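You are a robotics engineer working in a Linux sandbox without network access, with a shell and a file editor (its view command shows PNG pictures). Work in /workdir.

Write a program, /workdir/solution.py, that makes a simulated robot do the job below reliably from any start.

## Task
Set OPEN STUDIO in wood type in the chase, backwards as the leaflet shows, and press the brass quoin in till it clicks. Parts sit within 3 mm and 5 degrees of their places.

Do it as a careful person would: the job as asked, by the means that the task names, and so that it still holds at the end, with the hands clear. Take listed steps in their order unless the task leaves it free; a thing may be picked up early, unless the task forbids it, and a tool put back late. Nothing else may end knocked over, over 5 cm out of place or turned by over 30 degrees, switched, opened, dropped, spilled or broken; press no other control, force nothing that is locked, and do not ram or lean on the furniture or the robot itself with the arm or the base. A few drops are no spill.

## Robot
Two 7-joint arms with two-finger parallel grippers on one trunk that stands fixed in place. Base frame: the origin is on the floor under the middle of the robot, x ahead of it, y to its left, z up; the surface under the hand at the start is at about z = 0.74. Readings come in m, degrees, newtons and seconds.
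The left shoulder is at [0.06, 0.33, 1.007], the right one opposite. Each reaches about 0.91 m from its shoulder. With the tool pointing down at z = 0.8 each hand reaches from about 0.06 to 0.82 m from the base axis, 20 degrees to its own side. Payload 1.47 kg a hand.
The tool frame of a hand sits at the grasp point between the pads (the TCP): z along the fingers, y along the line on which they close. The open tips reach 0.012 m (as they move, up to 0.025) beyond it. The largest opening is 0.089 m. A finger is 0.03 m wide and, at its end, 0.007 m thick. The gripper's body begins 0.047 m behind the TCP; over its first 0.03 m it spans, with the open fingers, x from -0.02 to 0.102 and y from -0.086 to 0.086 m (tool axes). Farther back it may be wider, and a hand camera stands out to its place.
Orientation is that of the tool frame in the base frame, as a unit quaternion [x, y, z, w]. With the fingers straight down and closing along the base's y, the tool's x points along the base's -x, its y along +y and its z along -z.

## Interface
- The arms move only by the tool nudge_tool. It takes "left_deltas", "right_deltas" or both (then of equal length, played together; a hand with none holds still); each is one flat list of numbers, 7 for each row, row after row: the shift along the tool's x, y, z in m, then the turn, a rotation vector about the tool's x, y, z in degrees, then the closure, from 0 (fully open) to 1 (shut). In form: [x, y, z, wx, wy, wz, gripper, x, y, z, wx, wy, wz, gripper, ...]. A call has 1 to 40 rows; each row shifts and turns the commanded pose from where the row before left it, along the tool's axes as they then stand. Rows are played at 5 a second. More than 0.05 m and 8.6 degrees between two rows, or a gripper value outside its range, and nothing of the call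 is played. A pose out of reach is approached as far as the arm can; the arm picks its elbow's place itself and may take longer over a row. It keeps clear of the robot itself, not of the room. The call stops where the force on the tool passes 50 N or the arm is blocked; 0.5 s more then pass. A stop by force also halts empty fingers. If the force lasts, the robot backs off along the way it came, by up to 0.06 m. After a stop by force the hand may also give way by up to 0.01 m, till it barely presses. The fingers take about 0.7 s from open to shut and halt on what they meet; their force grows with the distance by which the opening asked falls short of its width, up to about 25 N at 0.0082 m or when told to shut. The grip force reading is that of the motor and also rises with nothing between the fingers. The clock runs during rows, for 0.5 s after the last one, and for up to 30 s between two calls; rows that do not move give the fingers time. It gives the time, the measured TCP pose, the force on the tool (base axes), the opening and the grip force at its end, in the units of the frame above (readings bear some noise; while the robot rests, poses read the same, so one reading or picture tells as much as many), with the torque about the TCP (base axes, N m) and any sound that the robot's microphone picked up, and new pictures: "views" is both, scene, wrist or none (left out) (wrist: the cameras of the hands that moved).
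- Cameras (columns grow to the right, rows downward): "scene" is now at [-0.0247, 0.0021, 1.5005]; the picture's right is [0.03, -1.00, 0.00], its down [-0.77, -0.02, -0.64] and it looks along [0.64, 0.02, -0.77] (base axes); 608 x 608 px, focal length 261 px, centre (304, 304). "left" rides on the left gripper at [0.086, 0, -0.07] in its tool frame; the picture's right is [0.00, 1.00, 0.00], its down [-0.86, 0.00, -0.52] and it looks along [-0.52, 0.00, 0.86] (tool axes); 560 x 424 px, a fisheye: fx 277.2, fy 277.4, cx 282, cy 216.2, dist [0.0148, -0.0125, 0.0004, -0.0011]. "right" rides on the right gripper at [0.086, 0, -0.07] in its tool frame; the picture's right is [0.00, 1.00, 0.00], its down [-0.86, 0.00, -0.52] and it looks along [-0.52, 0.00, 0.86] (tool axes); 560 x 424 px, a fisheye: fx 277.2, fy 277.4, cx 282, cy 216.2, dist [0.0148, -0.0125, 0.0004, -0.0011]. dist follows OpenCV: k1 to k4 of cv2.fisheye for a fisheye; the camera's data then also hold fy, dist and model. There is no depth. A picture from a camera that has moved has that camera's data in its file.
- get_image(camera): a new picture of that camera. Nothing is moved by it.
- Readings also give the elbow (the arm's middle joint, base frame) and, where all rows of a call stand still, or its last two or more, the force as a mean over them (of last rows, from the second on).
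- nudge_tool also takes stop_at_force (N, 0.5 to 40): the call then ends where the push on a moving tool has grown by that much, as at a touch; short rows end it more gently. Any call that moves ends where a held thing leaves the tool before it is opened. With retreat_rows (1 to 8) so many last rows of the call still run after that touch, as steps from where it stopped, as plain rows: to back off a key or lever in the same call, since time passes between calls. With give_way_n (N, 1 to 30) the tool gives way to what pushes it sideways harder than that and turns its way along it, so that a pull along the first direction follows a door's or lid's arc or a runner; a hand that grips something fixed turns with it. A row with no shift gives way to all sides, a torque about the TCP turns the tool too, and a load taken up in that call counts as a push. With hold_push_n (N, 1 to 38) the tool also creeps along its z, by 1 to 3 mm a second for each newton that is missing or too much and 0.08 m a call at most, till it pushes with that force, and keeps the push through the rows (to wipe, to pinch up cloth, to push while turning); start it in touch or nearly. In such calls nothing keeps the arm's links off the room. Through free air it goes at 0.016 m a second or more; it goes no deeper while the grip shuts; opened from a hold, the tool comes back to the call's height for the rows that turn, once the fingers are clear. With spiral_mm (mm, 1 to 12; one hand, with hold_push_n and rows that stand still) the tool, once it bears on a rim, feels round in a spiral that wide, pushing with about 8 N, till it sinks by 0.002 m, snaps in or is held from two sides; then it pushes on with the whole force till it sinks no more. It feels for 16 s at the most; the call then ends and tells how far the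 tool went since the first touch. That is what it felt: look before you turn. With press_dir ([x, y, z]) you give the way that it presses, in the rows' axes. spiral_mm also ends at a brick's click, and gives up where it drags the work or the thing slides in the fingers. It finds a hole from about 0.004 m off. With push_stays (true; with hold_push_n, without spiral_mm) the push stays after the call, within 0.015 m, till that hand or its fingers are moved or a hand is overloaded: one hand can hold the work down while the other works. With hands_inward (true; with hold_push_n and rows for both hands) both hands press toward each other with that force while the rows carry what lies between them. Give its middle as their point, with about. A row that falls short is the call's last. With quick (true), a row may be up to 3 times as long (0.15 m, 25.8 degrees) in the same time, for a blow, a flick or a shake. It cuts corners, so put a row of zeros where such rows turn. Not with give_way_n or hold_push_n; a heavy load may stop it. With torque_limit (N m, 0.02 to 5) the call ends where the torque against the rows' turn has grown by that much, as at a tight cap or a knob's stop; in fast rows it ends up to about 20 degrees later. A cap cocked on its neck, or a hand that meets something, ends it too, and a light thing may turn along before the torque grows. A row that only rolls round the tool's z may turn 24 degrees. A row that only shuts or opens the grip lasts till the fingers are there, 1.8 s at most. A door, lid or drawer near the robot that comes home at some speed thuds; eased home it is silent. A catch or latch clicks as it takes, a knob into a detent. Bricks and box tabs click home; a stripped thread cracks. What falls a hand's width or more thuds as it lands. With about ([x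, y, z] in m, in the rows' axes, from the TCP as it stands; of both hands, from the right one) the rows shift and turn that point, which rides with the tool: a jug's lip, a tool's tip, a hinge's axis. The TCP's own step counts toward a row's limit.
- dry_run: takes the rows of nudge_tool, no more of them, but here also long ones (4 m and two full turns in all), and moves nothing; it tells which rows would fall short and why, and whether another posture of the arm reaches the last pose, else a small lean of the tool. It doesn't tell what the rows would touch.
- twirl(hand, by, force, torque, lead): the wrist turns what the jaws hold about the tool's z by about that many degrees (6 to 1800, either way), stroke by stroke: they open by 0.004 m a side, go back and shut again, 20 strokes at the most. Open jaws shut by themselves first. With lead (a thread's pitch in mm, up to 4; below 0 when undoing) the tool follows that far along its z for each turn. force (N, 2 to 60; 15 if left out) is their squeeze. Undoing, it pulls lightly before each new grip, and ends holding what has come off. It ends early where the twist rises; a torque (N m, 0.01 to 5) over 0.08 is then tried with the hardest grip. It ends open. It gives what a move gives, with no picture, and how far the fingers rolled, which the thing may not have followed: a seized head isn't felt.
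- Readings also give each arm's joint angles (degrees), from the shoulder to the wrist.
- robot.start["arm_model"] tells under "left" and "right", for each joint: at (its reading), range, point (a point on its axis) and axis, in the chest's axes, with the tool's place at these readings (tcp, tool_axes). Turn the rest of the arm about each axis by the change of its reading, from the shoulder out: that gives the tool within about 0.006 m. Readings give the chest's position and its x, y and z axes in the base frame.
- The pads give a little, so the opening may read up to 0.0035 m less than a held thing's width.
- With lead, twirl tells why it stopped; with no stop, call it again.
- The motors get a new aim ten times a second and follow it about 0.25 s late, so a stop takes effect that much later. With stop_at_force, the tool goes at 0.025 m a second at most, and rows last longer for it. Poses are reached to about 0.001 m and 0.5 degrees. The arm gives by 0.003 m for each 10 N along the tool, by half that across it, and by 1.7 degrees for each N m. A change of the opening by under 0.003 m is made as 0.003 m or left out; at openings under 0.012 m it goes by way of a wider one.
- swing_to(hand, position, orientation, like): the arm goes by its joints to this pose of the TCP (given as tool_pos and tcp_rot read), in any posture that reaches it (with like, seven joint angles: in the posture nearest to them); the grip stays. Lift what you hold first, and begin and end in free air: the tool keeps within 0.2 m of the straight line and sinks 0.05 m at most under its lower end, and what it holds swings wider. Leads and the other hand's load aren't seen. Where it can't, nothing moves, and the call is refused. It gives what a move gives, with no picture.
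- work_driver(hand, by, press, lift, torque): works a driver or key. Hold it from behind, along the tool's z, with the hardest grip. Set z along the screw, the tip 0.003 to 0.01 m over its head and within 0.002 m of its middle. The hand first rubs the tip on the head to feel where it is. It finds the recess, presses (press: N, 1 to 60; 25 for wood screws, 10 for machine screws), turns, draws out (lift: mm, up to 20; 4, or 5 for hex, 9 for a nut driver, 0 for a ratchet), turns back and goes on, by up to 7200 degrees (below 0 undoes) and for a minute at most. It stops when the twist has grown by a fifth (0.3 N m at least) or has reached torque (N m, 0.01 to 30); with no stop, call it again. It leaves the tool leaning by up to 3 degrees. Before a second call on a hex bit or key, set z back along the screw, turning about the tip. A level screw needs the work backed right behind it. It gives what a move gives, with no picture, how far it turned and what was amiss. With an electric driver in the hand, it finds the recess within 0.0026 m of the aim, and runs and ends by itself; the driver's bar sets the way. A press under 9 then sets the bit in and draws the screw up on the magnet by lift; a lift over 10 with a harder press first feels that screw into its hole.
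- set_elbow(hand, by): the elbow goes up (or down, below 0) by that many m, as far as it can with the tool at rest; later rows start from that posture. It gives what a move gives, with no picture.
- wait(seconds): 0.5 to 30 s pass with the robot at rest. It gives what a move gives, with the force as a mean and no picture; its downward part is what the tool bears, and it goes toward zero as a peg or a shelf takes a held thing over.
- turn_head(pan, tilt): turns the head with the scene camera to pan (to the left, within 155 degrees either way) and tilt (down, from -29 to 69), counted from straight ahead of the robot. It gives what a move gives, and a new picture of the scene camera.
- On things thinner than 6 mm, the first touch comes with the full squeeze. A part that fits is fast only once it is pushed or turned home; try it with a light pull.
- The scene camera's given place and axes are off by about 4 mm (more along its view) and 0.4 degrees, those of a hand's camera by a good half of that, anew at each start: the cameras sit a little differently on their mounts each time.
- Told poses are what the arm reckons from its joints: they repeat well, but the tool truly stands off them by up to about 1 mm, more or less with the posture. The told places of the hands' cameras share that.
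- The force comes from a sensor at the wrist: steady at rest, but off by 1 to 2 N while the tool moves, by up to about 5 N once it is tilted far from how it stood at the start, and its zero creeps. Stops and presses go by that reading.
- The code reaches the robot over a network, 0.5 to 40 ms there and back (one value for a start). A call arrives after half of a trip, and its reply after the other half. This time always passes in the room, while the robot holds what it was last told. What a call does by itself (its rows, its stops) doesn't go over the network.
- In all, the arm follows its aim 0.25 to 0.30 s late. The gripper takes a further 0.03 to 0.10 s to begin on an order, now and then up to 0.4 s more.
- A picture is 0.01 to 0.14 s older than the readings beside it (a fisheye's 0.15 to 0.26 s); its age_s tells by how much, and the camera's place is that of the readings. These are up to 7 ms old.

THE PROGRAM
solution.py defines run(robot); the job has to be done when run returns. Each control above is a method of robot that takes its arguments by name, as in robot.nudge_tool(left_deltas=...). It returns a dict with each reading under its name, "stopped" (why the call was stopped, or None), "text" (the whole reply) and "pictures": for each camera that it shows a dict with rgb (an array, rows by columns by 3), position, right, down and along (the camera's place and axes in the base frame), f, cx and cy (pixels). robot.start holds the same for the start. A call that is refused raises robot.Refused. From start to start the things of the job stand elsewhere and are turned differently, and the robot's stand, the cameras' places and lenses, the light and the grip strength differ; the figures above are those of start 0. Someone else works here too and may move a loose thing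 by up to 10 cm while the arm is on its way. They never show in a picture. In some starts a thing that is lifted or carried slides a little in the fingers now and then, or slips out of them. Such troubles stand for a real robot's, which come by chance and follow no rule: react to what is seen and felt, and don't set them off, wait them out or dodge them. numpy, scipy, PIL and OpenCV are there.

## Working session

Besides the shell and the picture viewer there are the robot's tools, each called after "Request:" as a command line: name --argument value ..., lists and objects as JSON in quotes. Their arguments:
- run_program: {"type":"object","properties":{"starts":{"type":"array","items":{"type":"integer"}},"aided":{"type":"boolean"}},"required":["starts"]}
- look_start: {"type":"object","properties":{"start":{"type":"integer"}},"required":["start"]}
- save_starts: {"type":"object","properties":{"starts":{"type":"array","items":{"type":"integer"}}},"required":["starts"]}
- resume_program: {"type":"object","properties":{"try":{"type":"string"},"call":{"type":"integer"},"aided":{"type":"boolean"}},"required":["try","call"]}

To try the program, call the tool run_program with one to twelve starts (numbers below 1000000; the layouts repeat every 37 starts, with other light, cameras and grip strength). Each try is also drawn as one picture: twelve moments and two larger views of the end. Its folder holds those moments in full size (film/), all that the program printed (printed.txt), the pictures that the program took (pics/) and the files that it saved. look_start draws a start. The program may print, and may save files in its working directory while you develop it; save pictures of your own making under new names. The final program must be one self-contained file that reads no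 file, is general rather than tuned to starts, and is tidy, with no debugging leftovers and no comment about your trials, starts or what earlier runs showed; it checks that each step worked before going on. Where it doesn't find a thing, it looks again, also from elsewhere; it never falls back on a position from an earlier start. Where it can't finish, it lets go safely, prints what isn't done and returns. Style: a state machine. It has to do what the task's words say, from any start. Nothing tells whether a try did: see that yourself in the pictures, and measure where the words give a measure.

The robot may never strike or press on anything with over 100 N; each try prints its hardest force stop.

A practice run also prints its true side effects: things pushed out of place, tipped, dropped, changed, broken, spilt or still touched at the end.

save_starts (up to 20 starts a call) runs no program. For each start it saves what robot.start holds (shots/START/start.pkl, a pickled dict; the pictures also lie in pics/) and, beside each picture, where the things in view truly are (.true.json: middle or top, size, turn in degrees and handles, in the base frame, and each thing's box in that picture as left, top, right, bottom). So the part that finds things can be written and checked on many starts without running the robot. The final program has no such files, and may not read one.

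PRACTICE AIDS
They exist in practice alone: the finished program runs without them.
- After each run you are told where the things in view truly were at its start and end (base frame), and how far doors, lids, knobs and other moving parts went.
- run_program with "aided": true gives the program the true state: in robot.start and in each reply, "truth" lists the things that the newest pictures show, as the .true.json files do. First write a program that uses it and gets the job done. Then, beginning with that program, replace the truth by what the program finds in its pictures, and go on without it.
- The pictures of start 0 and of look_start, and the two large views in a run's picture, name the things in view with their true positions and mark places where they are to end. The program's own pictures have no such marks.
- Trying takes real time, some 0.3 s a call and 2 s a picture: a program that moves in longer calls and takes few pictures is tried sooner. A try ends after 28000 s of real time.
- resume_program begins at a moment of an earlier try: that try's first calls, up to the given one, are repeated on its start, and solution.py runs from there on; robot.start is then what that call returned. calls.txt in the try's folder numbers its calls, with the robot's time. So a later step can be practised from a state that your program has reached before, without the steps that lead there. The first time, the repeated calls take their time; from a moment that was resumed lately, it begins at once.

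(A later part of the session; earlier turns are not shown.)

```bash
cd /workdir; ls; wc -l src/*.py; cat build.sh; cat src/a_head.py src/b_shapes.py
```

```text
__pycache__
build.sh
build_fault.sh
dev.py
lib0.py
pics
replay.py
runs
shots
show_truth.py
solution.py
src
start0
vis.py
    73 src/a_head.py
   163 src/b_shapes.py
   133 src/c_picture.py
    84 src/d_fit.py
   561 src/e_bench.py
   194 src/f_arm.py
   261 src/g_plan.py
   520 src/h_main.py
    53 src/survey_dev.py
    37 src/y_fault.py
   116 src/z_dbg.py
  2195 total
cd /workdir && cat src/[a-h]_*.py src/z_dbg.py > solution.py && python3 -m py_compile solution.py && (python3 -m pyflakes solution.py 2>/dev/null; true)
"""Set OPEN STUDIO in wood type in the chase and lock it with the quoin.

Lengths are in metres and angles in degrees unless a name says otherwise.
The chase's frame has x to the right as the compositor sees it, y toward the
head of the forme and z up; a part that is set has the same axes.
"""
import collections
import functools
import itertools
import re

import cv2
import numpy as np
from scipy.spatial.transform import Rotation

MM = 0.001
UP = np.array([0.0, 0.0, 1.0])


def unit(v):
    return v / (np.linalg.norm(v, axis=-1, keepdims=True) + 1e-12)


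def turn(axis, degrees):
    """Rotation matrix (or a stack of them) about one axis."""
    vectors = np.multiply.outer(np.radians(degrees), unit(np.asarray(axis, float)))
    return Rotation.from_rotvec(vectors).as_matrix()


def angle_between(a, b):
    return np.degrees(np.arccos(np.clip(np.sum(unit(a) * unit(b), axis=-1), -1, 1)))


def sample(image, uv):
    """Bilinear values of an image at pixel places of any shape (..., 2)."""
    flat = uv.reshape(-1, 2).astype(np.float32)
    count = len(flat)
    flat = np.vstack([flat, np.zeros((-count % 256 or 256, 2), np.float32)]).reshape(-1, 256, 2)
    values = cv2.remap(image, flat, None, cv2.INTER_LINEAR, borderMode=cv2.BORDER_REPLICATE)
    return values.reshape(-1, *image.shape[2:])[:count].reshape(*uv.shape[:-1], *image.shape[2:])


class Pose:
    """A rigid transform: place p and axes R (as columns)."""

    def __init__(self, p, R=None):
        self.p = np.array(p, float)
        self.R = np.eye(3) if R is None else np.array(R, float)

    def __matmul__(self, other):
        return Pose(self.p + self.R @ other.p, self.R @ other.R)

    def inverse(self):
        return Pose(-self.R.T @ self.p, self.R.T)

    def to_world(self, points):
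        return np.asarray(points) @ self.R.T + self.p

    def to_local(self, points):
        return (np.asarray(points) - self.p) @ self.R

    def shifted(self, by):
        return Pose(self.p + by, self.R)

    @property
    def yaw(self):
        return np.degrees(np.arctan2(self.R[1, 0], self.R[0, 0]))

    @property
    def tilt(self):
        return angle_between(self.R[:, 2], UP)


# ------------------------------------------------------------------ shapes

DARK, PALE, RED, BRASS, GROUND = range(5)
CORNERS = np.array(list(itertools.product((-1, 1), repeat=3)), float)


def along(a, b, spacing, inset=0.0):
    """Evenly spread points between a and b, and their direction."""
    a, b = np.array(a, float), np.array(b, float)
    way = unit(b - a)
    a, b = a + inset * way, b - inset * way
    n = max(2, int(round(np.linalg.norm(b - a) / spacing)))
    return a + np.outer((np.arange(n) + 0.5) / n, b - a), way


class Shape:
    """Edge points to fit to pictures, and face points of known colour."""

    def __init__(self, size):
        self.half = np.array(size, float) / 2
        self.edge = np.zeros((0, 3))
        self.tangent = np.zeros((0, 3))
        self.beside = np.zeros((0, 2, 3))      # normals of the two faces at an edge
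        self.to_light = np.zeros((0, 3))       # at the rim of a dark mark: the way out of it
        self.relief = 0.0
        self.spot = np.zeros((0, 3))
        self.normal = np.zeros((0, 3))
        self.area = np.zeros(0)
        self.material = np.zeros(0, int)

    def add_edges(self, points, tangent, normal_a, normal_b, to_light=(0, 0, 0)):
        def each(v):
            return np.broadcast_to(np.array(v, float), points.shape)
        self.edge = np.vstack([self.edge, points])
        self.tangent = np.vstack([self.tangent, each(tangent)])
        self.beside = np.vstack([self.beside, np.stack([each(normal_a), each(normal_b)], 1)])
        self.to_light = np.vstack([self.to_light, each(to_light)])

    def add_box(self, low, high, spacing):
        middle, half = (np.array(low) + high) / 2, (np.array(high) - low) / 2
        axes = np.eye(3)
        for k, sa, sb in itertools.product(range(3), (-1, 1), (-1, 1)):
            a, b = sa * axes[(k + 1) % 3], sb * axes[(k + 2) % 3]
            ends = [middle + half * (a + b + s * axes[k]) for s in (-1, 1)]
            self.add_edges(*along(*ends, spacing, inset=1 * MM), a, b)

    def add_faces(self, low, high, material, spacing):
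        """Spots on a box's faces; spacing is that on its top and that on the others."""
        middle, half = (np.array(low) + high) / 2, (np.array(high) - low) / 2
        for normal in np.vstack([np.eye(3), -np.eye(3)]):
            counts = np.where(normal, 1, np.clip(np.round(2 * half / spacing[int(normal[2] < 1)]), 1, 24))
            grid = np.array(list(itertools.product(*[(2 * np.arange(n) + 1) / n - 1 for n in counts])))
            self.spot = np.vstack([self.spot, middle + half * (grid + normal)])
            self.normal = np.vstack([self.normal, np.tile(normal, (len(grid), 1))])
            self.area = np.append(self.area, np.full(len(grid), np.prod(2 * half[normal == 0] / MM) / len(grid)))
            self.material = np.append(self.material, np.full(len(grid), material))

    def edges_from(self, eye):
        """Indices and places of the edge points that face an eye (own frame)."""
        sight = unit(eye - self.edge)
        facing = np.einsum('nkj,nj->nk', self.beside, sight).max(1) > 0.12
        points = self.edge.copy()
        # A raised glyph has dark walls: where they face the eye, it ends at their foot.
        points[np.sum(self.to_light * sight, 1) > 0, 2] -= self.relief
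        return np.flatnonzero(facing), points[facing]


def arc(x, y, radius, first, last):
    angles = np.radians(np.linspace(first, last, 16))
    return [(x + radius * np.cos(a), y + radius * np.sin(a)) for a in angles]


def glyph_strokes(letter):
    """Centre lines (mm) of a letter's strokes, mirrored as on the type's face."""
    hook = arc(0, 8.6, 7.6, 160, -55)
    return {
        'O': [arc(0, 6, 10.2, 0, 180) + arc(0, -6, 10.2, 180, 360) + arc(0, 6, 10.2, 0, 10)],
        'P': [[(8.7, -19), (8.7, 19)], [(11.5, 16.2)] + arc(0.3, 7.2, 9, 90, 270) + [(8.7, -1.8)]],
        'E': [[(7.2, -19), (7.2, 19)], [(-10, 16.2), (10, 16.2)], [(-6.8, 0), (10, 0)], [(-10, -16.2), (10, -16.2)]],
        'N': [[(-10.7, -19), (-10.7, 19)], [(10.7, -19), (10.7, 19)], [(-10.5, -17.3), (10.5, 17.3)]],
        'S': [hook + [(-x, -y) for x, y in hook[::-1]]],
        'T': [[(-11, 16.2), (11, 16.2)], [(0, -19), (0, 19)]],
        'U': [[(-9.2, 19)] + arc(0, -7, 9.2, 180, 360) + [(9.2, 19)]],
        'D': [[(9.7, -19), (9.7, 19)],
              [(12.5, 16.2)] + arc(0.8, 5.7, 10.5, 90, 180) + arc(0.8, -5.7, 10.5, 180, 270) + [(12.5, -16.2)]],
        'I': [[(0, -19), (0, 19)]]}[letter]


def glyph_mask(letter):
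    """The ink of a letter, drawn at 10 px a millimetre about the middle of 500 px."""
    mask = np.zeros((500, 500), np.uint8)
    for stroke in glyph_strokes(letter):
        line = np.array(stroke, float)
        aside = unit(np.gradient(line, axis=0))[:, ::-1] * (-2.8, 2.8)
        for k in range(len(line) - 1):
            quad = np.vstack([(line + aside)[k:k + 2], (line - aside)[k:k + 2][::-1]])
            cv2.fillConvexPoly(mask, np.round(quad * 10 + 250).astype(np.int32), 1)
    return mask


def letter_shape(letter, width):
    shape = Shape((width, 42 * MM, 23 * MM))
    shape.relief = 3 * MM
    shape.add_box(-shape.half, shape.half - (0, 0, shape.relief), 1.5 * MM)
    shape.add_faces(-shape.half, shape.half - (0, 0, shape.relief), PALE, (2.8 * MM, 5 * MM))
    ink = glyph_mask(letter)
    inked = (shape.normal[:, 2] > 0) & (sample(ink, shape.spot[:, :2] / MM * 10 + 250) > 0)
    shape.material[inked] = DARK
    shape.spot[inked, 2] += 0.8 * shape.relief
    for outline in cv2.findContours(ink, cv2.RETR_LIST, cv2.CHAIN_APPROX_NONE)[0]:
        rim = np.column_stack([(outline[:, 0] - 250) * 0.1 * MM, np.full(len(outline), shape.half[2])])
        ahead, behind = unit(np.roll(rim, -10, 0) - rim), unit(rim - np.roll(rim, 10, 0))
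        keep = (angle_between(ahead, behind) < 25) & (np.arange(len(rim)) % 14 == 0)
        way = unit(ahead + behind)[keep]
        shape.add_edges(rim[keep], way, UP, UP, np.cross(UP, way))
    return shape


def block_shape(size, material):
    shape = Shape(np.array(size) * MM)
    shape.add_box(-shape.half, shape.half, 1.5 * MM)
    shape.add_faces(-shape.half, shape.half, material, (5 * MM, 5 * MM))
    return shape


def quoin_shape():
    """Two brass cheeks with a dark slit between them."""
    shape = block_shape((56, 20, 22), BRASS)
    for s, side in itertools.product((-1, 1), repeat=2):
        (x, _, z), y = shape.half, side * 1.2 * MM
        shape.add_edges(*along((-x, y, s * z), (x, y, s * z), 1.5 * MM, MM), s * UP, s * UP, (0, side, 0))
        shape.add_edges(*along((s * x, y, -z), (s * x, y, z), 1.5 * MM, MM), (s, 0, 0), (s, 0, 0), (0, side, 0))
    return shape


LETTER_WIDTHS = dict(O=31, P=28, E=25, N=32, S=26, T=27, U=29, D=30, I=14)
SHAPES = {letter: letter_shape(letter, width * MM) for letter, width in LETTER_WIDTHS.items()}
SHAPES.update(spacer=block_shape((20, 42, 18), RED), stick=block_shape((157, 14, 18), RED), quoin=quoin_shape())

FINGER_WIDTH, FINGER_TIP, FINGER_BACK, PAD_LENGTH = 30 * MM, 6.5 * MM, 12 * MM, 38 * MM
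FULL_GAP = 0.0888


def tip_reach(gap):
    """How far the fingertips stand beyond the TCP; the fingers swing on links."""
    side = 0.03547 - (FULL_GAP - gap) / 2
    return np.sqrt(0.055 ** 2 - side ** 2) - 0.0297


def open_fingers_shape():
    """The outline of the open fingers as the hand's camera sees it (tool frame)."""
    shape = Shape((0.03, 0.1, 0.04))
    near, tip = (1, 0, 0), (0, 0, 1)
    for s in (-1, 1):
        for a, b, out in (((11, 44.4, 10.5), (-12, 44.4, 10.5), tip),
                          ((-13.7, 44.4, 8), (-13.7, 44.4, -19), (-1, 0, 0)),
                          ((15, 47, 10.5), (15, 50.5, 10.5), tip),
                          ((15, 51.6, 9), (15, 51.6, -4), (0, s, 0))):
            ends = np.array([a, b]) * (1, s, 1) * MM
            shape.add_edges(*along(*ends, 0.8 * MM), near, near, out)
    return shape
```

```bash
cd /workdir; cat src/e_bench.py
```

```text
# ------------------------------------------------------ what is on the bench

CHASE_OUTER = np.array([191, 166]) * MM
CHASE_INNER = np.array([159, 134]) * MM
CHASE_FLOOR, CHASE_WALL = 4 * MM, 10 * MM
RIB_SIZE, RIB_PLACE = np.array([6, 17, 4]) * MM, 32 * MM
BOARD_SIZE = np.array([0.8, 0.3, 0.012])
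LEAFLET_SIZE, LEAFLET_LEAN = np.array([0.42, 0.30]), 18
RIGHT, AHEAD = np.eye(3)[:2]
BACK_OFF = 3 * MM
SAME_BOTH_WAYS = ('O', 'N', 'S', 'I', 'spacer', 'stick', 'quoin')
FAMILIES = (((DARK, PALE), tuple(LETTER_WIDTHS)), ((RED,), ('spacer', 'stick')), ((BRASS,), ('quoin',)))
FACES_UP = [np.eye(3), turn((0, 1, 0), 90), turn((0, 1, 0), -90),
            turn((1, 0, 0), 90), turn((1, 0, 0), -90), turn((0, 1, 0), 180)]


def slab_shape(size, low, high, spacing):
    shape = Shape((*size, high - low))
    shape.add_box((*-size / 2, low), (*size / 2, high), spacing)
    return shape


CHASE = slab_shape(CHASE_OUTER, -CHASE_FLOOR, CHASE_WALL - 1.1 * MM, 2 * MM)      # its rim is bevelled
BOARD = slab_shape(BOARD_SIZE[:2], -BOARD_SIZE[2], 0, 5 * MM)


def find_slab(pictures, size, z, hollow=(0, 0)):
    """Where a dark, level rectangle or frame lies in the pictures, and how well it matches."""
    step, rim = 4 * MM, 0.03
    grid = np.stack(np.meshgrid(np.arange(0.1, 1.25, step), np.arange(-0.9, 0.9, step), [z], indexing='ij'), -1)[:, :, 0]
    tone = total = 0
    for picture in pictures:
        uv = picture.project(grid)
        colour = colour_of(sample(picture.rgb.astype(np.float32), uv))
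        weight = (picture.shows(uv) + 1e-4) / np.linalg.norm(grid - picture.camera.p, axis=-1) ** 8
        tone += weight * (colour @ (0.5, 1, 1) if size[0] < 0.3 else colour[..., 0])
        total += weight
    best = (-1, None)
    for yaw in range(-120, -59, 3):
        axes = turn(UP, yaw)[:2, :2]
        reach = np.ceil(np.abs(axes) @ (size / 2 + rim) / step).astype(int)
        cells = np.abs(np.stack(np.meshgrid(*[np.arange(-n, n + 1) * step for n in reach], indexing='ij'), -1) @ axes)
        outside = (cells - size / 2).max(-1)
        counts = (outside < rim) & (2 * cells >= hollow).any(-1)
        match = np.nan_to_num(cv2.matchTemplate((tone / total).astype(np.float32), (outside > 0).astype(np.float32),
                                                cv2.TM_CCOEFF_NORMED, mask=counts.astype(np.float32)), posinf=0)
        peak = np.unravel_index(match.argmax(), match.shape)
        if match[peak] > best[0]:
            best = (match[peak], Pose(grid[tuple(peak + reach)], turn(UP, yaw)))
    return best


def box_distance(points, box):
    """How far points lie outside a box (pose, half size); below 0 inside."""
    beyond = np.abs(box[0].to_local(points)) - box[1]
    return np.linalg.norm(np.maximum(beyond, 0), axis=-1) + np.minimum(beyond.max(-1), 0)


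def levelled(R):
    """The nearest axes of which one stands straight up."""
    k = np.abs(R[2]).argmax()
    axis = R[:, k] * np.sign(R[2, k])
    return turn(np.cross(axis, UP), angle_between(axis, UP)) @ R


def slant(R):
    """The angle by which a block is off lying on one of its faces."""
    return np.degrees(np.arccos(min(np.abs(R[2]).max(), 1)))


def colour_evidence(shape, places, axes, pictures, boxes=()):
    """For many poses: the area (mm2) whose colour speaks for the shape less that against, and all its area."""
    evidence, area, views = np.zeros((3, len(places)))
    points = places[:, None] + shape.spot @ axes.transpose(0, 2, 1)
    for picture in pictures:
        sight = np.einsum('ki,kij->kj', unit(picture.camera.p - places), axes)
        weight = np.maximum(sight @ shape.normal.T, 0) * shape.area
        which, spot = np.nonzero(weight)
        weight, seen = weight[which, spot], points[which, spot]
        u, v = np.clip(np.round(picture.project(seen)), 0, np.array(picture.clear.shape[::-1]) - 1).astype(int).T
        clear = picture.clear[v, u] * ~hidden(seen, picture.camera.p, boxes)
        evidence += np.bincount(which, weight * clear * picture.votes[shape.material[spot], v, u], len(places))
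        shown = np.bincount(which, weight * clear, len(places))
        area += shown
        views += shown / np.bincount(which, weight, len(places))
    views = np.maximum(views, 0.7)
    return evidence / views, area / views


class Part:
    """One piece of type or furniture, and where it was last seen."""

    def __init__(self, kind, pose):
        self.kind, self.shape, self.pose = kind, SHAPES[kind], pose
        if kind not in LETTER_WIDTHS and pose.tilt > 90:
            self.pose = Pose(pose.p, pose.R @ turn((1, 0, 0), 180))
        self.colour = self.edges = self.evidence = 0.0
        self.views = []

    @property
    def box(self):
        return self.pose, self.shape.half

    @property
    def merit(self):
        doubt = dict(quoin=0.7, stick=0.85, spacer=0.95).get(self.kind, 1) if self.pose.tilt > 45 else 1
        return doubt * self.evidence * self.edges ** 2

    @property
    def unreadable(self):
        """Whether it's a letter that doesn't lie face up."""
        return self.kind in LETTER_WIDTHS and self.pose.tilt > 50

    @property
    def confirmed(self):
        return self.colour > 0.25 and self.edges > 0.45 or self.colour > 0.1 and self.edges > 0.65

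    def judge(self, pictures, boxes=()):
        """Note how well pictures bear the pose out."""
        evidence, area = colour_evidence(self.shape, self.pose.p[None], self.pose.R[None], pictures, boxes)
        self.evidence, self.colour = max(evidence[0], 0), evidence[0] / max(area[0], 100)
        self.edges = edge_support(self.shape, self.pose, pictures, boxes)[0]
        self.views = pictures
        return self


class Slot:
    """A part's place in the chase when all is pushed up to the far right corner.

    The part is lowered a little off and slid up by feel: along the ways in
    early while its foot is above the wall, along those in late before it's let
    go. Type is let go short of its row, where the fingers have room beside it;
    sticks and quoin are let go in place, from the height drop.
    """

    def __init__(self, kind, x, y, early, late, short=0.0, drop=0.8 * MM):
        self.kind, self.early, self.late, self.short, self.drop = kind, early, late, short, drop
        self.place = np.array([x, y, SHAPES[kind].half[2]])
        self.part = None


def forme():
    """The slots in the leaflet's order. Type reads from right to left."""
    slots, y = [], CHASE_INNER[1] / 2
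    for row in (('spacer', *'OPEN', 'spacer'), 'STUDIO'):
        x = CHASE_INNER[0] / 2
        for k, kind in enumerate(row):
            half = SHAPES[kind].half
            early, late = ([RIGHT], []) if k == len(row) - 1 else ([], [RIGHT])
            slots.append(Slot(kind, x - half[0], y - half[1], early, late, short=16 * MM))
            x -= 2 * half[0]
        y -= 2 * half[1] + SHAPES['stick'].half[1]
        slots.append(Slot('stick', 0, y, [], [AHEAD], drop=10 * MM))
        y -= SHAPES['stick'].half[1]
    return slots + [Slot('quoin', 0, y - SHAPES['quoin'].half[1], [AHEAD], [], drop=3 * MM)]


class Bench:
    """What is known of the work: chase (middle of its floor), board (middle of its top), leaflet and parts."""

    def __init__(self, chase, board):
        self.chase, self.board = chase, board
        self.leaflet = board @ Pose((0, BOARD_SIZE[1] / 2 + 0.02, -BOARD_SIZE[2]))
        self.slots, self.loose, self.survey = forme(), [], []
        self.lost_chase = False
        self.random = np.random.default_rng(0)

    @property
    def in_forme(self):
        return [slot.part for slot in self.slots if slot.part]

    @property
    def table_z(self):
        return self.board.p[2] - BOARD_SIZE[2]

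    def off_board(self, points):
        return (np.abs(self.board.to_local(points)[..., :2]) - BOARD_SIZE[:2] / 2).max(-1)

    def off_chase(self, points, size=CHASE_OUTER):
        return (np.abs(self.chase.to_local(points)[..., :2]) - size / 2).max(-1)

    def ground_under(self, points):
        ground = np.select([self.off_chase(points, CHASE_INNER + 0.004) < 0, self.off_chase(points) < 0,
                            self.off_board(points) < 0],
                           [self.chase.p[2], self.chase.p[2] + CHASE_WALL, self.board.p[2]], self.table_z)
        for part in self.in_forme:
            over = (np.abs(part.pose.to_local(points)) < part.shape.half + 1 * MM)[..., :2].all(-1)
            ground = np.where(over, part.pose.p[2] + part.shape.half[2], ground)
        return ground

    def chase_boxes(self):
        """Its floor, its walls and the ribs that hold the quoin."""
        outer, inner = CHASE_OUTER / 2, CHASE_INNER / 2
        wall, z = (outer - inner) / 2, CHASE_WALL / 2
        boxes = [((0, 0, -CHASE_FLOOR / 2), (*outer, CHASE_FLOOR / 2))]
        for s in (-1, 1):
            boxes += [((s * (inner[0] + wall[0]), 0, z), (wall[0], outer[1], z)),
                      ((0, s * (inner[1] + wall[1]), z), (outer[0], wall[1], z)),
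                      ((s * RIB_PLACE, RIB_SIZE[1] / 2 - inner[1], RIB_SIZE[2] / 2), RIB_SIZE / 2)]
        return [(self.chase @ Pose(middle), np.array(half)) for middle, half in boxes]

    def way_round(self, start, end):
        """Corners by which a part gets into the chase without passing over what is set."""
        if not self.in_forme or self.off_chase(start) < 0 or self.off_chase(end) > 0:
            return []
        x, y, z = self.chase.to_local(start)
        side = np.copysign(CHASE_INNER[0] / 2 + 0.035, x)
        front = min(slot.place[1] - slot.part.shape.half[1] for slot in self.slots if slot.part) - 0.035
        corners = [(side, y, z)] * int(abs(x) < abs(side)) + [(side, front, z)]
        return list(self.chase.to_world(corners)) if y > front else []

    def board_box(self):
        return self.board @ Pose((0, 0, -BOARD_SIZE[2] / 2)), BOARD_SIZE / 2

    def leaflet_box(self):
        half = np.array([LEAFLET_SIZE[0] / 2 + 0.04, 0.05, LEAFLET_SIZE[1] / 2])
        return self.leaflet @ Pose((0, 0, 0), turn((1, 0, 0), -LEAFLET_LEAN)) @ Pose((0, *half[1:])), half

    def boxes_near(self, point, but=None, within=0.07):
        """The things that may hide what lies at a point."""
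        boxes = [part.box for part in self.loose + self.in_forme if part is not but]
        return [box for box in boxes + self.chase_boxes() + [self.board_box()] if box_distance(point, box) < within]

    # ---- the fixed things

    def read_colours(self, picture):
        """Give a picture its votes for each material, with the board and the table as the standard."""
        uv = np.stack(np.meshgrid(*[np.arange(0, n, 6) for n in picture.clear.shape[::-1]]), -1).reshape(-1, 2)
        points = picture.on_level(uv, self.board.p[2])
        off = self.off_board(points)
        plain = (picture.shows(uv) & (self.off_chase(points) > 0.025) & (np.abs(off) > 0.015) & (off < 0.15)
                 & (self.board.to_local(points)[:, 1] < BOARD_SIZE[1] / 2))
        values = colour_of(sample(picture.smooth, uv)) - np.outer(off > 0, TABLE_COLOUR)
        picture.take_standard(np.median(values[plain] if plain.sum() > 30 else values, axis=0))

    def measure_fixed_things(self, pictures):
        """Fit chase, board and leaflet; tells whether the first two were seen."""
        match, chase = find_slab(pictures, CHASE_OUTER, self.chase.p[2] + 6 * MM, CHASE_INNER * bool(self.in_forme))
        chase = fit(CHASE, chase.shifted(-6 * MM * UP), pictures, (0.03, 0.03, 0.002, 0.01, 0.01, 5),
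                    (6, 5, 4, 3, 2, 1.5, 1, 1), [part.box for part in self.in_forme])
        board = self.board if self.survey else self.board.shifted(chase.p - self.chase.p)
        board = fit(BOARD, Pose((*board.p[:2], chase.p[2] - CHASE_FLOOR), board.R), pictures, LEVEL,
                    (15, 12, 8, 5, 3, 2, 1.5, 1, 1))
        dbg('fixed', match, chase.p * 1000, chase.yaw, board.p * 1000, edge_support(CHASE, chase, pictures)[0], edge_support(BOARD, board, pictures)[0])
        if match < 0.6 or min(edge_support(CHASE, chase, pictures)[0], edge_support(BOARD, board, pictures)[0]) < 0.3:
            return False
        self.move_chase(chase)
        self.board, self.survey, self.lost_chase = board, pictures, False
        for picture in pictures:
            self.read_colours(picture)
        self.measure_leaflet(pictures)
        return True

    def measure_leaflet(self, pictures):
        """Find the leaflet's foot: where white paper begins behind the board, on the left and on the right."""
        depths = BOARD_SIZE[1] / 2 + np.arange(0.012, 0.15, 0.002)
        feet = []
        for side in (-1, 1):
            grid = np.stack(np.meshgrid(side * np.linspace(0.03, 0.17, 30), depths, [-BOARD_SIZE[2]]), -1)[:, :, 0]
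            points = self.board.to_world(grid)
            white, seen = np.zeros((2, len(depths)))
            for picture in pictures:
                uv = picture.project(points)
                shown = picture.shows(uv) & (np.linalg.norm(points - picture.camera.p, axis=-1) < 0.36)
                white += np.sum(shown & (sample(picture.warmth, uv) < -0.4), 1)
                seen += shown.sum(1)
            feet.append(depths[np.argmax(white > 0.4 * seen + 2)])
        yaw = np.clip(np.degrees((feet[1] - feet[0]) / 0.2), -3, 3)
        self.leaflet = self.board @ Pose((0, min(np.mean(feet), min(feet) + 0.005), -BOARD_SIZE[2]), turn(UP, yaw))

    def is_bare(self, spot, radius):
        """Whether the last survey showed bare table or board all round a spot."""
        points = spot + radius * np.vstack([turn(UP, np.arange(0, 360, 20)) @ (r, 0, 0) for r in (0.35, 0.7, 1)])
        best = np.zeros(len(points))
        for picture in self.survey:
            if np.linalg.norm(picture.camera.p - spot) < 0.42:
                uv = picture.project(points)
                best = np.maximum(best, picture.shows(uv) * sample(picture.bare, uv))
        return np.mean(best > 0.5) > 0.93

    # ---- the loose parts

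    def views_of(self, shape, pose, pictures, least=0.45):
        """The pictures that show a part best, the best first."""
        points = pose.to_world(shape.edge[::7])
        share = np.array([picture.shows(picture.project(points)).mean() for picture in pictures])
        distance = np.array([np.linalg.norm(picture.camera.p - pose.p) for picture in pictures])
        order = np.argsort(distance / (share + 0.01))
        return [pictures[k] for k in order[:4] if share[k] > least and distance[k] < 0.42]

    def laid_flat(self, shape, pose, eye):
        """The pose moved along the line of sight till it lies flat on the ground."""
        R = levelled(pose.R)
        z = self.ground_under(pose.p) + np.abs(R[2]) @ shape.half
        return Pose(eye + (pose.p - eye) * (z - eye[2]) / (pose.p[2] - eye[2]), R)

    def could_rest(self, part):
        """Whether a slanting part has a step or another part to lean on."""
        points = part.pose.to_world(part.shape.edge)
        ground = self.ground_under(points)
        if any(box_distance(points, other.box).min() < 3 * MM for other in self.loose + self.in_forme
< truncated lines 304-313 >
...e, start, pictures[0].camera.p) for start in (free.pose, pose)]
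        if np.linalg.norm(flats[0].p - flats[1].p) < 1.5 * MM:
            del flats[1]
        flat = max((Part(kind, fit(shape, start, pictures, LEVEL, reaches[1:], boxes)).judge(pictures, boxes)
                    for start in flats), key=lambda part: part.merit)
        near = slant(free.pose.R) < 2.5 and np.linalg.norm(free.pose.p - flat.pose.p) < 2.5 * MM
        return flat if flat.merit > (0.7 if near else 1) * free.merit else free

    def unexplained_patches(self, picture, materials):
        """Patches of a picture in a part's colours where no known thing is: (rank, pixel) for each."""
        mask = ((picture.shares[list(materials)].sum(0) > 0.55) * picture.clear).astype(np.uint8)
        if PALE in materials:
            mask = cv2.morphologyEx(mask, cv2.MORPH_CLOSE, np.ones((3, 3), np.uint8))
        known = [part.box for part in self.loose + self.in_forme]
        if DARK in materials:
            iron = self.hull_mask(picture, [(self.chase, np.append(CHASE_OUTER / 2, CHASE_WALL))])
            mask[(iron > 0) & (picture.shares[PALE] < 0.4)] = 0
        mask[self.hull_mask(picture, known) > 0] = 0
        count, labels, stats, middles = cv2.connectedComponentsWithStats(
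            cv2.morphologyEx(mask, cv2.MORPH_OPEN, np.ones((3, 3), np.uint8)))
        cut = set(np.unique(labels[cv2.erode(picture.clear, np.ones((5, 5))) == 0]))
        patches = []
        for k in range(1, count):
            place = picture.on_level(middles[k], self.board.p[2] + 0.01)
            distance = np.linalg.norm(place - picture.camera.p)
            area = stats[k, cv2.CC_STAT_AREA] * (distance / MM / picture.focal[0]) ** 2
            if (distance > 0.40 or not 200 < area < 9000 or self.off_board(place) > 0.2
                    or self.board.to_local(place)[1] > BOARD_SIZE[1] / 2 + 0.1
                    or hidden(place[None], picture.camera.p, [self.leaflet_box()])[0]
                    or picture.shares[materials[-1]][labels == k].mean() < 0.2):
                continue
            patches.append((distance + 0.2 * (k in cut), middles[k]))
        return patches

    @staticmethod
    def hull_mask(picture, boxes):
        mask = np.zeros(picture.clear.shape, np.uint8)
        for pose, half in boxes:
            corners = CORNERS * (half + 2 * MM)
            outline = np.vstack([np.linspace(a, b, 5) for a, b in itertools.combinations(corners, 2)])
            cv2.fillConvexPoly(mask, cv2.convexHull(np.round(picture.project(pose.to_world(outline))).astype(np.int32)), 1)
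        return mask

    def likely_axes(self, kind, place, fallen):
        """Ways a part may lie at a place: on any face, or tipped over an edge of the board; if fallen, over anything."""
        faces = FACES_UP if kind in LETTER_WIDTHS else FACES_UP[:2] + FACES_UP[3:4] * (kind != 'stick')
        yaws = turn(UP, np.arange(0, 360 if kind in LETTER_WIDTHS else 180, 4 if kind == 'stick' else 10))
        flat = np.concatenate([yaws @ face for face in faces])
        local, axes = self.board.to_local(place), [flat]
        for k, side in itertools.product((0, 1), (-1, 1)):
            if fallen or abs(side * local[k] - BOARD_SIZE[k] / 2) < 0.04:
                hinge = np.cross(UP, side * self.board.R[:, k])
                axes += [turn(hinge, tip) @ (flat if fallen else yaws) for tip in ((7,) if kind == 'stick' else (16, 30))]
        return np.concatenate(axes)

    def identify(self, picture, pixel, kinds, pictures, fallen):
        """The part that best explains a patch of a picture, if any does."""
        place = picture.on_level(pixel, self.board.p[2] + 0.008)
        boxes = self.boxes_near(place, within=0.04)
        views = [picture] + [view for view in self.views_of(SHAPES['O'], Pose(place), pictures) if view is not picture][:2]
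        guesses = []
        for kind in kinds:
            shape, axes = SHAPES[kind], self.likely_axes(kind, place, fallen)
            above = np.abs(axes[:, 2]) @ shape.half
            for ground in set(np.round(self.ground_under(place + 0.014 * CORNERS), 4)):
                places = picture.on_level(pixel, (ground + above)[:, None])
                evidence = colour_evidence(shape, places, axes, views[:1])[0]
                guesses += [(evidence[k], kind, Pose(places[k], axes[k])) for k in self.distinct_best(evidence, axes)]
        guesses = sorted(guesses, key=lambda guess: -guess[0])[:28 if fallen else 14]
        guesses = [self.climb(kind, pose, views) for _, kind, pose in guesses]
        guesses = sorted(guesses, key=lambda guess: -guess[0])[:10 if fallen else 6]
        parts = []
        for evidence, kind, pose in guesses:
            views = self.views_of(SHAPES[kind], pose, pictures)
            if views and evidence > max(100, 0.6 * guesses[0][0]):
                parts.append(self.settle(kind, pose, views, boxes))
        if not parts:
            return None
        part = self.best_reading(max(parts, key=lambda part: part.merit), boxes)
        return part if part.confirmed else None

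    def best_reading(self, part, boxes):
        """The part, or what else might lie in its place: another letter, or the block on another face."""
        pose, views = part.pose, part.views
        if part.kind in LETTER_WIDTHS:
            unseen = collections.Counter('OPENSTUDIO') - collections.Counter(
                other.kind for other in self.loose + self.in_forme if not other.unreadable)
            others = [Part(kind, pose @ Pose((0, 0, 0), turn(AHEAD, roll) @ turn(UP, yaw)))
                      for kind in LETTER_WIDTHS for roll in (0, 90, 180, 270)
                      for yaw in (0, 180)[:1 if kind in SAME_BOTH_WAYS else 2]]
            others = [other for other in others if not other.unreadable or other.kind in unseen
                      and (part.unreadable or part.edges < 0.7)]
            for other in others:
                if slant(pose.R) < 1:
                    other.pose = self.laid_flat(other.shape, other.pose, other.pose.p + UP)
            others = sorted(others, key=lambda other: -other.judge(views, boxes).merit)[:4 + 4 * part.unreadable]
            bonus = 1 if not part.unreadable else 1.1 if part.kind in unseen else 0.7
        else:
            long_axis = np.eye(3)[part.shape.half.argmax()]
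            others, bonus = [Part(part.kind, pose @ Pose((0, 0, 0), turn(long_axis, 90)))], 1
        rival = max((self.settle(other.kind, other.pose, views, boxes) for other in others), key=lambda other: other.merit)
        return rival if rival.merit > bonus * part.merit else part

    @staticmethod
    def distinct_best(evidence, axes, count=3):
        chosen = []
        for k in np.argsort(-evidence)[:60]:
            if len(chosen) < count and all(np.sum(axes[k] * axes[j]) < 2.5 for j in chosen):
                chosen.append(k)
        return chosen

    def climb(self, kind, pose, pictures):
        """Improve a rough pose by its colours, in a random search that narrows."""
        shape, place, axes = SHAPES[kind], pose.p, pose.R
        spin = np.radians(6) * min(1, 0.03 / shape.half.max())
        for width in (1.3, 1.1, 0.9, 0.7, 0.5, 0.3):
            steps = self.random.normal(size=(40, 6)) * width * (self.random.random((40, 6)) < 0.6)
            steps[0] = 0
            places = place + (steps[:, :3] * (1.5 * MM + 0.1 * shape.half)) @ axes.T * (1, 1, 0.6)
            turned = Rotation.from_rotvec(steps[:, 3:] * spin * (0.5, 0.5, 1)).as_matrix() @ axes
            evidence = colour_evidence(shape, places, turned, pictures)[0]
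            best = evidence.argmax()
            place, axes = places[best], turned[best]
        return evidence[best], kind, Pose(place, axes)

    def discover(self, pictures, fallen=False):
        """Add the parts that the pictures show and that aren't known yet; if fallen, search harder for odd poses."""
        known = len(self.loose)
        for materials, kinds in FAMILIES:
            tried = []
            while True:
                patches = [(rank, k, pixel) for k, picture in enumerate(pictures)
                           for rank, pixel in self.unexplained_patches(picture, materials)
                           if not any(j == k and np.linalg.norm(pixel - old) < 4 for j, old in tried)]
                for _, k, pixel in sorted(patches, key=lambda patch: patch[0]):
                    tried.append((k, pixel))
                    part = self.identify(pictures[k], pixel, kinds, pictures, False)
                    if fallen and (part is None or part.edges < 0.7):
                        parts = [part, self.identify(pictures[k], pixel, kinds, pictures, True)]
                        part = max(filter(None, parts), key=lambda part: part.merit, default=None)
                    if part and all(box_distance(part.pose.p, other.box) > 0 for other in self.loose + self.in_forme):
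                        self.loose.append(part)
                        break
                else:
                    break
        self.loose[known:] = [self.best_reading(part, self.boxes_near(part.pose.p, but=part)) if part.unreadable else part
                              for part in self.loose[known:]]

    def forget_missing(self, pictures):
        """Drop the loose parts that new pictures should show and don't."""
        for part in list(self.loose):
            views = [view for view in self.views_of(part.shape, part.pose, pictures, least=0.7)
                     if np.linalg.norm(view.camera.p - part.pose.p) < 0.33]
            boxes = self.boxes_near(part.pose.p, but=part)
            if views and Part(part.kind, part.pose).judge(views, boxes).colour < -0.1:
                self.loose.remove(part)

    def look_closer(self, part, picture):
        """Measure a loose part anew in a close picture. Gives the part as now known, or None if it's gone."""
        self.loose.remove(part)
        boxes = self.boxes_near(part.pose.p)
        seen = self.settle(part.kind, part.pose, [picture], boxes)
        if max(seen.pose.tilt, part.pose.tilt) > 1 and np.linalg.norm(seen.pose.p - part.pose.p) < 6 * MM:
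            together = self.settle(part.kind, part.pose, [picture] + part.views[:3], boxes)
            if Part(together.kind, together.pose).judge([picture], boxes).edges > 0.8 * seen.edges:
                seen = together
        seen = self.best_reading(seen, boxes)
        if not seen.confirmed or seen.colour + seen.edges < 0.9:
            return None
        self.loose.append(seen)
        return seen

    # ---- the forme

    def find_seated(self, slot, pictures):
        """A slot's part as the pictures show it, standing on the chase's floor near where it was."""
        shape, was = slot.part.shape, self.chase.inverse() @ slot.part.pose
        boxes = self.boxes_near(slot.part.pose.p, but=slot.part, within=0.1)
        steps = np.array(list(itertools.product(np.arange(-8, 7, 2) * MM, np.arange(-10, 7, 2) * MM, (-6, -3, 0, 3, 6))))
        steps[:, 2] *= min(1, 0.03 / shape.half[0])
        places, axes = was.p + steps * (1, 1, 0), turn(UP, steps[:, 2]) @ was.R
        inside = (np.abs(places) + np.abs(axes) @ shape.half)[:, :2] < CHASE_INNER / 2 + 2 * MM
        places, axes = self.chase.to_world(places), self.chase.R @ axes
        evidence = colour_evidence(shape, places, axes, pictures, boxes)[0] - 1e4 * ~inside.all(1)
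        starts = [slot.part.pose] + [Pose(places[k], axes[k]) for k in np.argsort(-evidence)[:2]]
        freedom = (0.4 * MM if slot.kind == 'stick' else 2 * MM, 2 * MM, 1e-5, 0.01, 0.01, 3)
        parts = [Part(slot.kind, fit(shape, start, pictures, freedom, (1.5, 1.5, 1, 1), boxes, self.chase.R))
                 .judge(pictures, boxes) for start in starts]
        parts[0].evidence *= 1.1
        return max(parts, key=lambda part: part.merit)

    def is_home(self, slot):
        local = self.chase.inverse() @ slot.part.pose
        off = np.abs(local.p - slot.place)
        return off[0] < 5 * MM and off[1] < 3 * MM and abs(local.R[0, 1]) < np.sin(np.radians(4))

    def review_forme(self, pictures):
        """Measure the set parts anew. Gives the slots whose parts are in doubt."""
        doubts = []
        for slot in self.slots:
            views = slot.part and self.views_of(slot.part.shape, slot.part.pose, pictures)
            if not views:
                doubts += [slot] if slot.part and not slot.part.confirmed else []
                continue
            part = self.find_seated(slot, views)
            local = self.chase.inverse() @ part.pose
            dbg('  forme', slot.kind, (local.p - slot.place)[:2] * 1000, (local.yaw + 90) % 180 - 90, part.colour, part.edges, show=not slot.part.confirmed)
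            if part.confirmed:
                slot.part = part
            elif part.colour < -0.1 or not slot.part.confirmed:
                doubts.append(slot)
        return doubts

    def follow_chase(self, pictures, boxes=()):
        """Measure the chase anew, since it may slide; what is set in it goes along. Tells whether it was seen."""
        boxes = [part.box for part in self.in_forme + self.loose] + list(boxes)
        for reaches in ((2.5, 1.5, 1, 1), (10, 7, 5, 3, 2, 1, 1)):
            chase = fit(CHASE, self.chase, pictures, (0.005, 0.005, 1e-5, 0.01, 0.01, 2), reaches, boxes)
            support, count = edge_support(CHASE, chase, pictures, boxes)
            dbg('  follow', support, count)
            if support > 0.5 and count > 60:
                self.move_chase(chase)
                return True
        return False

    def move_chase(self, chase):
        for part in self.in_forme:
            part.pose = chase @ self.chase.inverse() @ part.pose
        self.chase = chase


def find_in_hand(kind, expected, picture):
    """The held part: as it was taken, unless the picture clearly shows that it slid down or turned between the pads."""
    shape, across = SHAPES[kind], picture.tool.R[:, 1]
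    axes = np.column_stack([unit(np.cross(across, UP)), across, UP])

    def fitted(start, freedom):
        return Part(kind, fit(shape, start, [picture], freedom, (2.5, 2, 1.5, 1, 0.7), axes=axes)).judge([picture])

    still = fitted(expected, (1.5 * MM, 0.3 * MM, 0.15 * MM, 1, 1, 1))
    slides = np.array(list(itertools.product(np.arange(-9, 10, 3) * MM, np.arange(0, -13, -3) * MM, range(-32, 33, 8))))
    slides[:, 2] *= min(1, 0.03 / shape.half.max())
    places = expected.p + slides[:, :2] @ axes[:, ::2].T
    turned = turn(axes[:, 1], slides[:, 2]) @ expected.R
    evidence = colour_evidence(shape, places, turned, [picture])[0]
    slid = [fitted(start, (3 * MM, 0.3 * MM, 0.01, 1, 20, 1))
            for start in [expected] + [Pose(places[k], turned[k]) for k in np.argsort(-evidence)[:3]]]
    return max([part for part in slid if part.merit > 1.2 * still.merit and part.pose.p[2] < expected.p[2] + 2 * MM]
               + [still], key=lambda part: part.merit)
```

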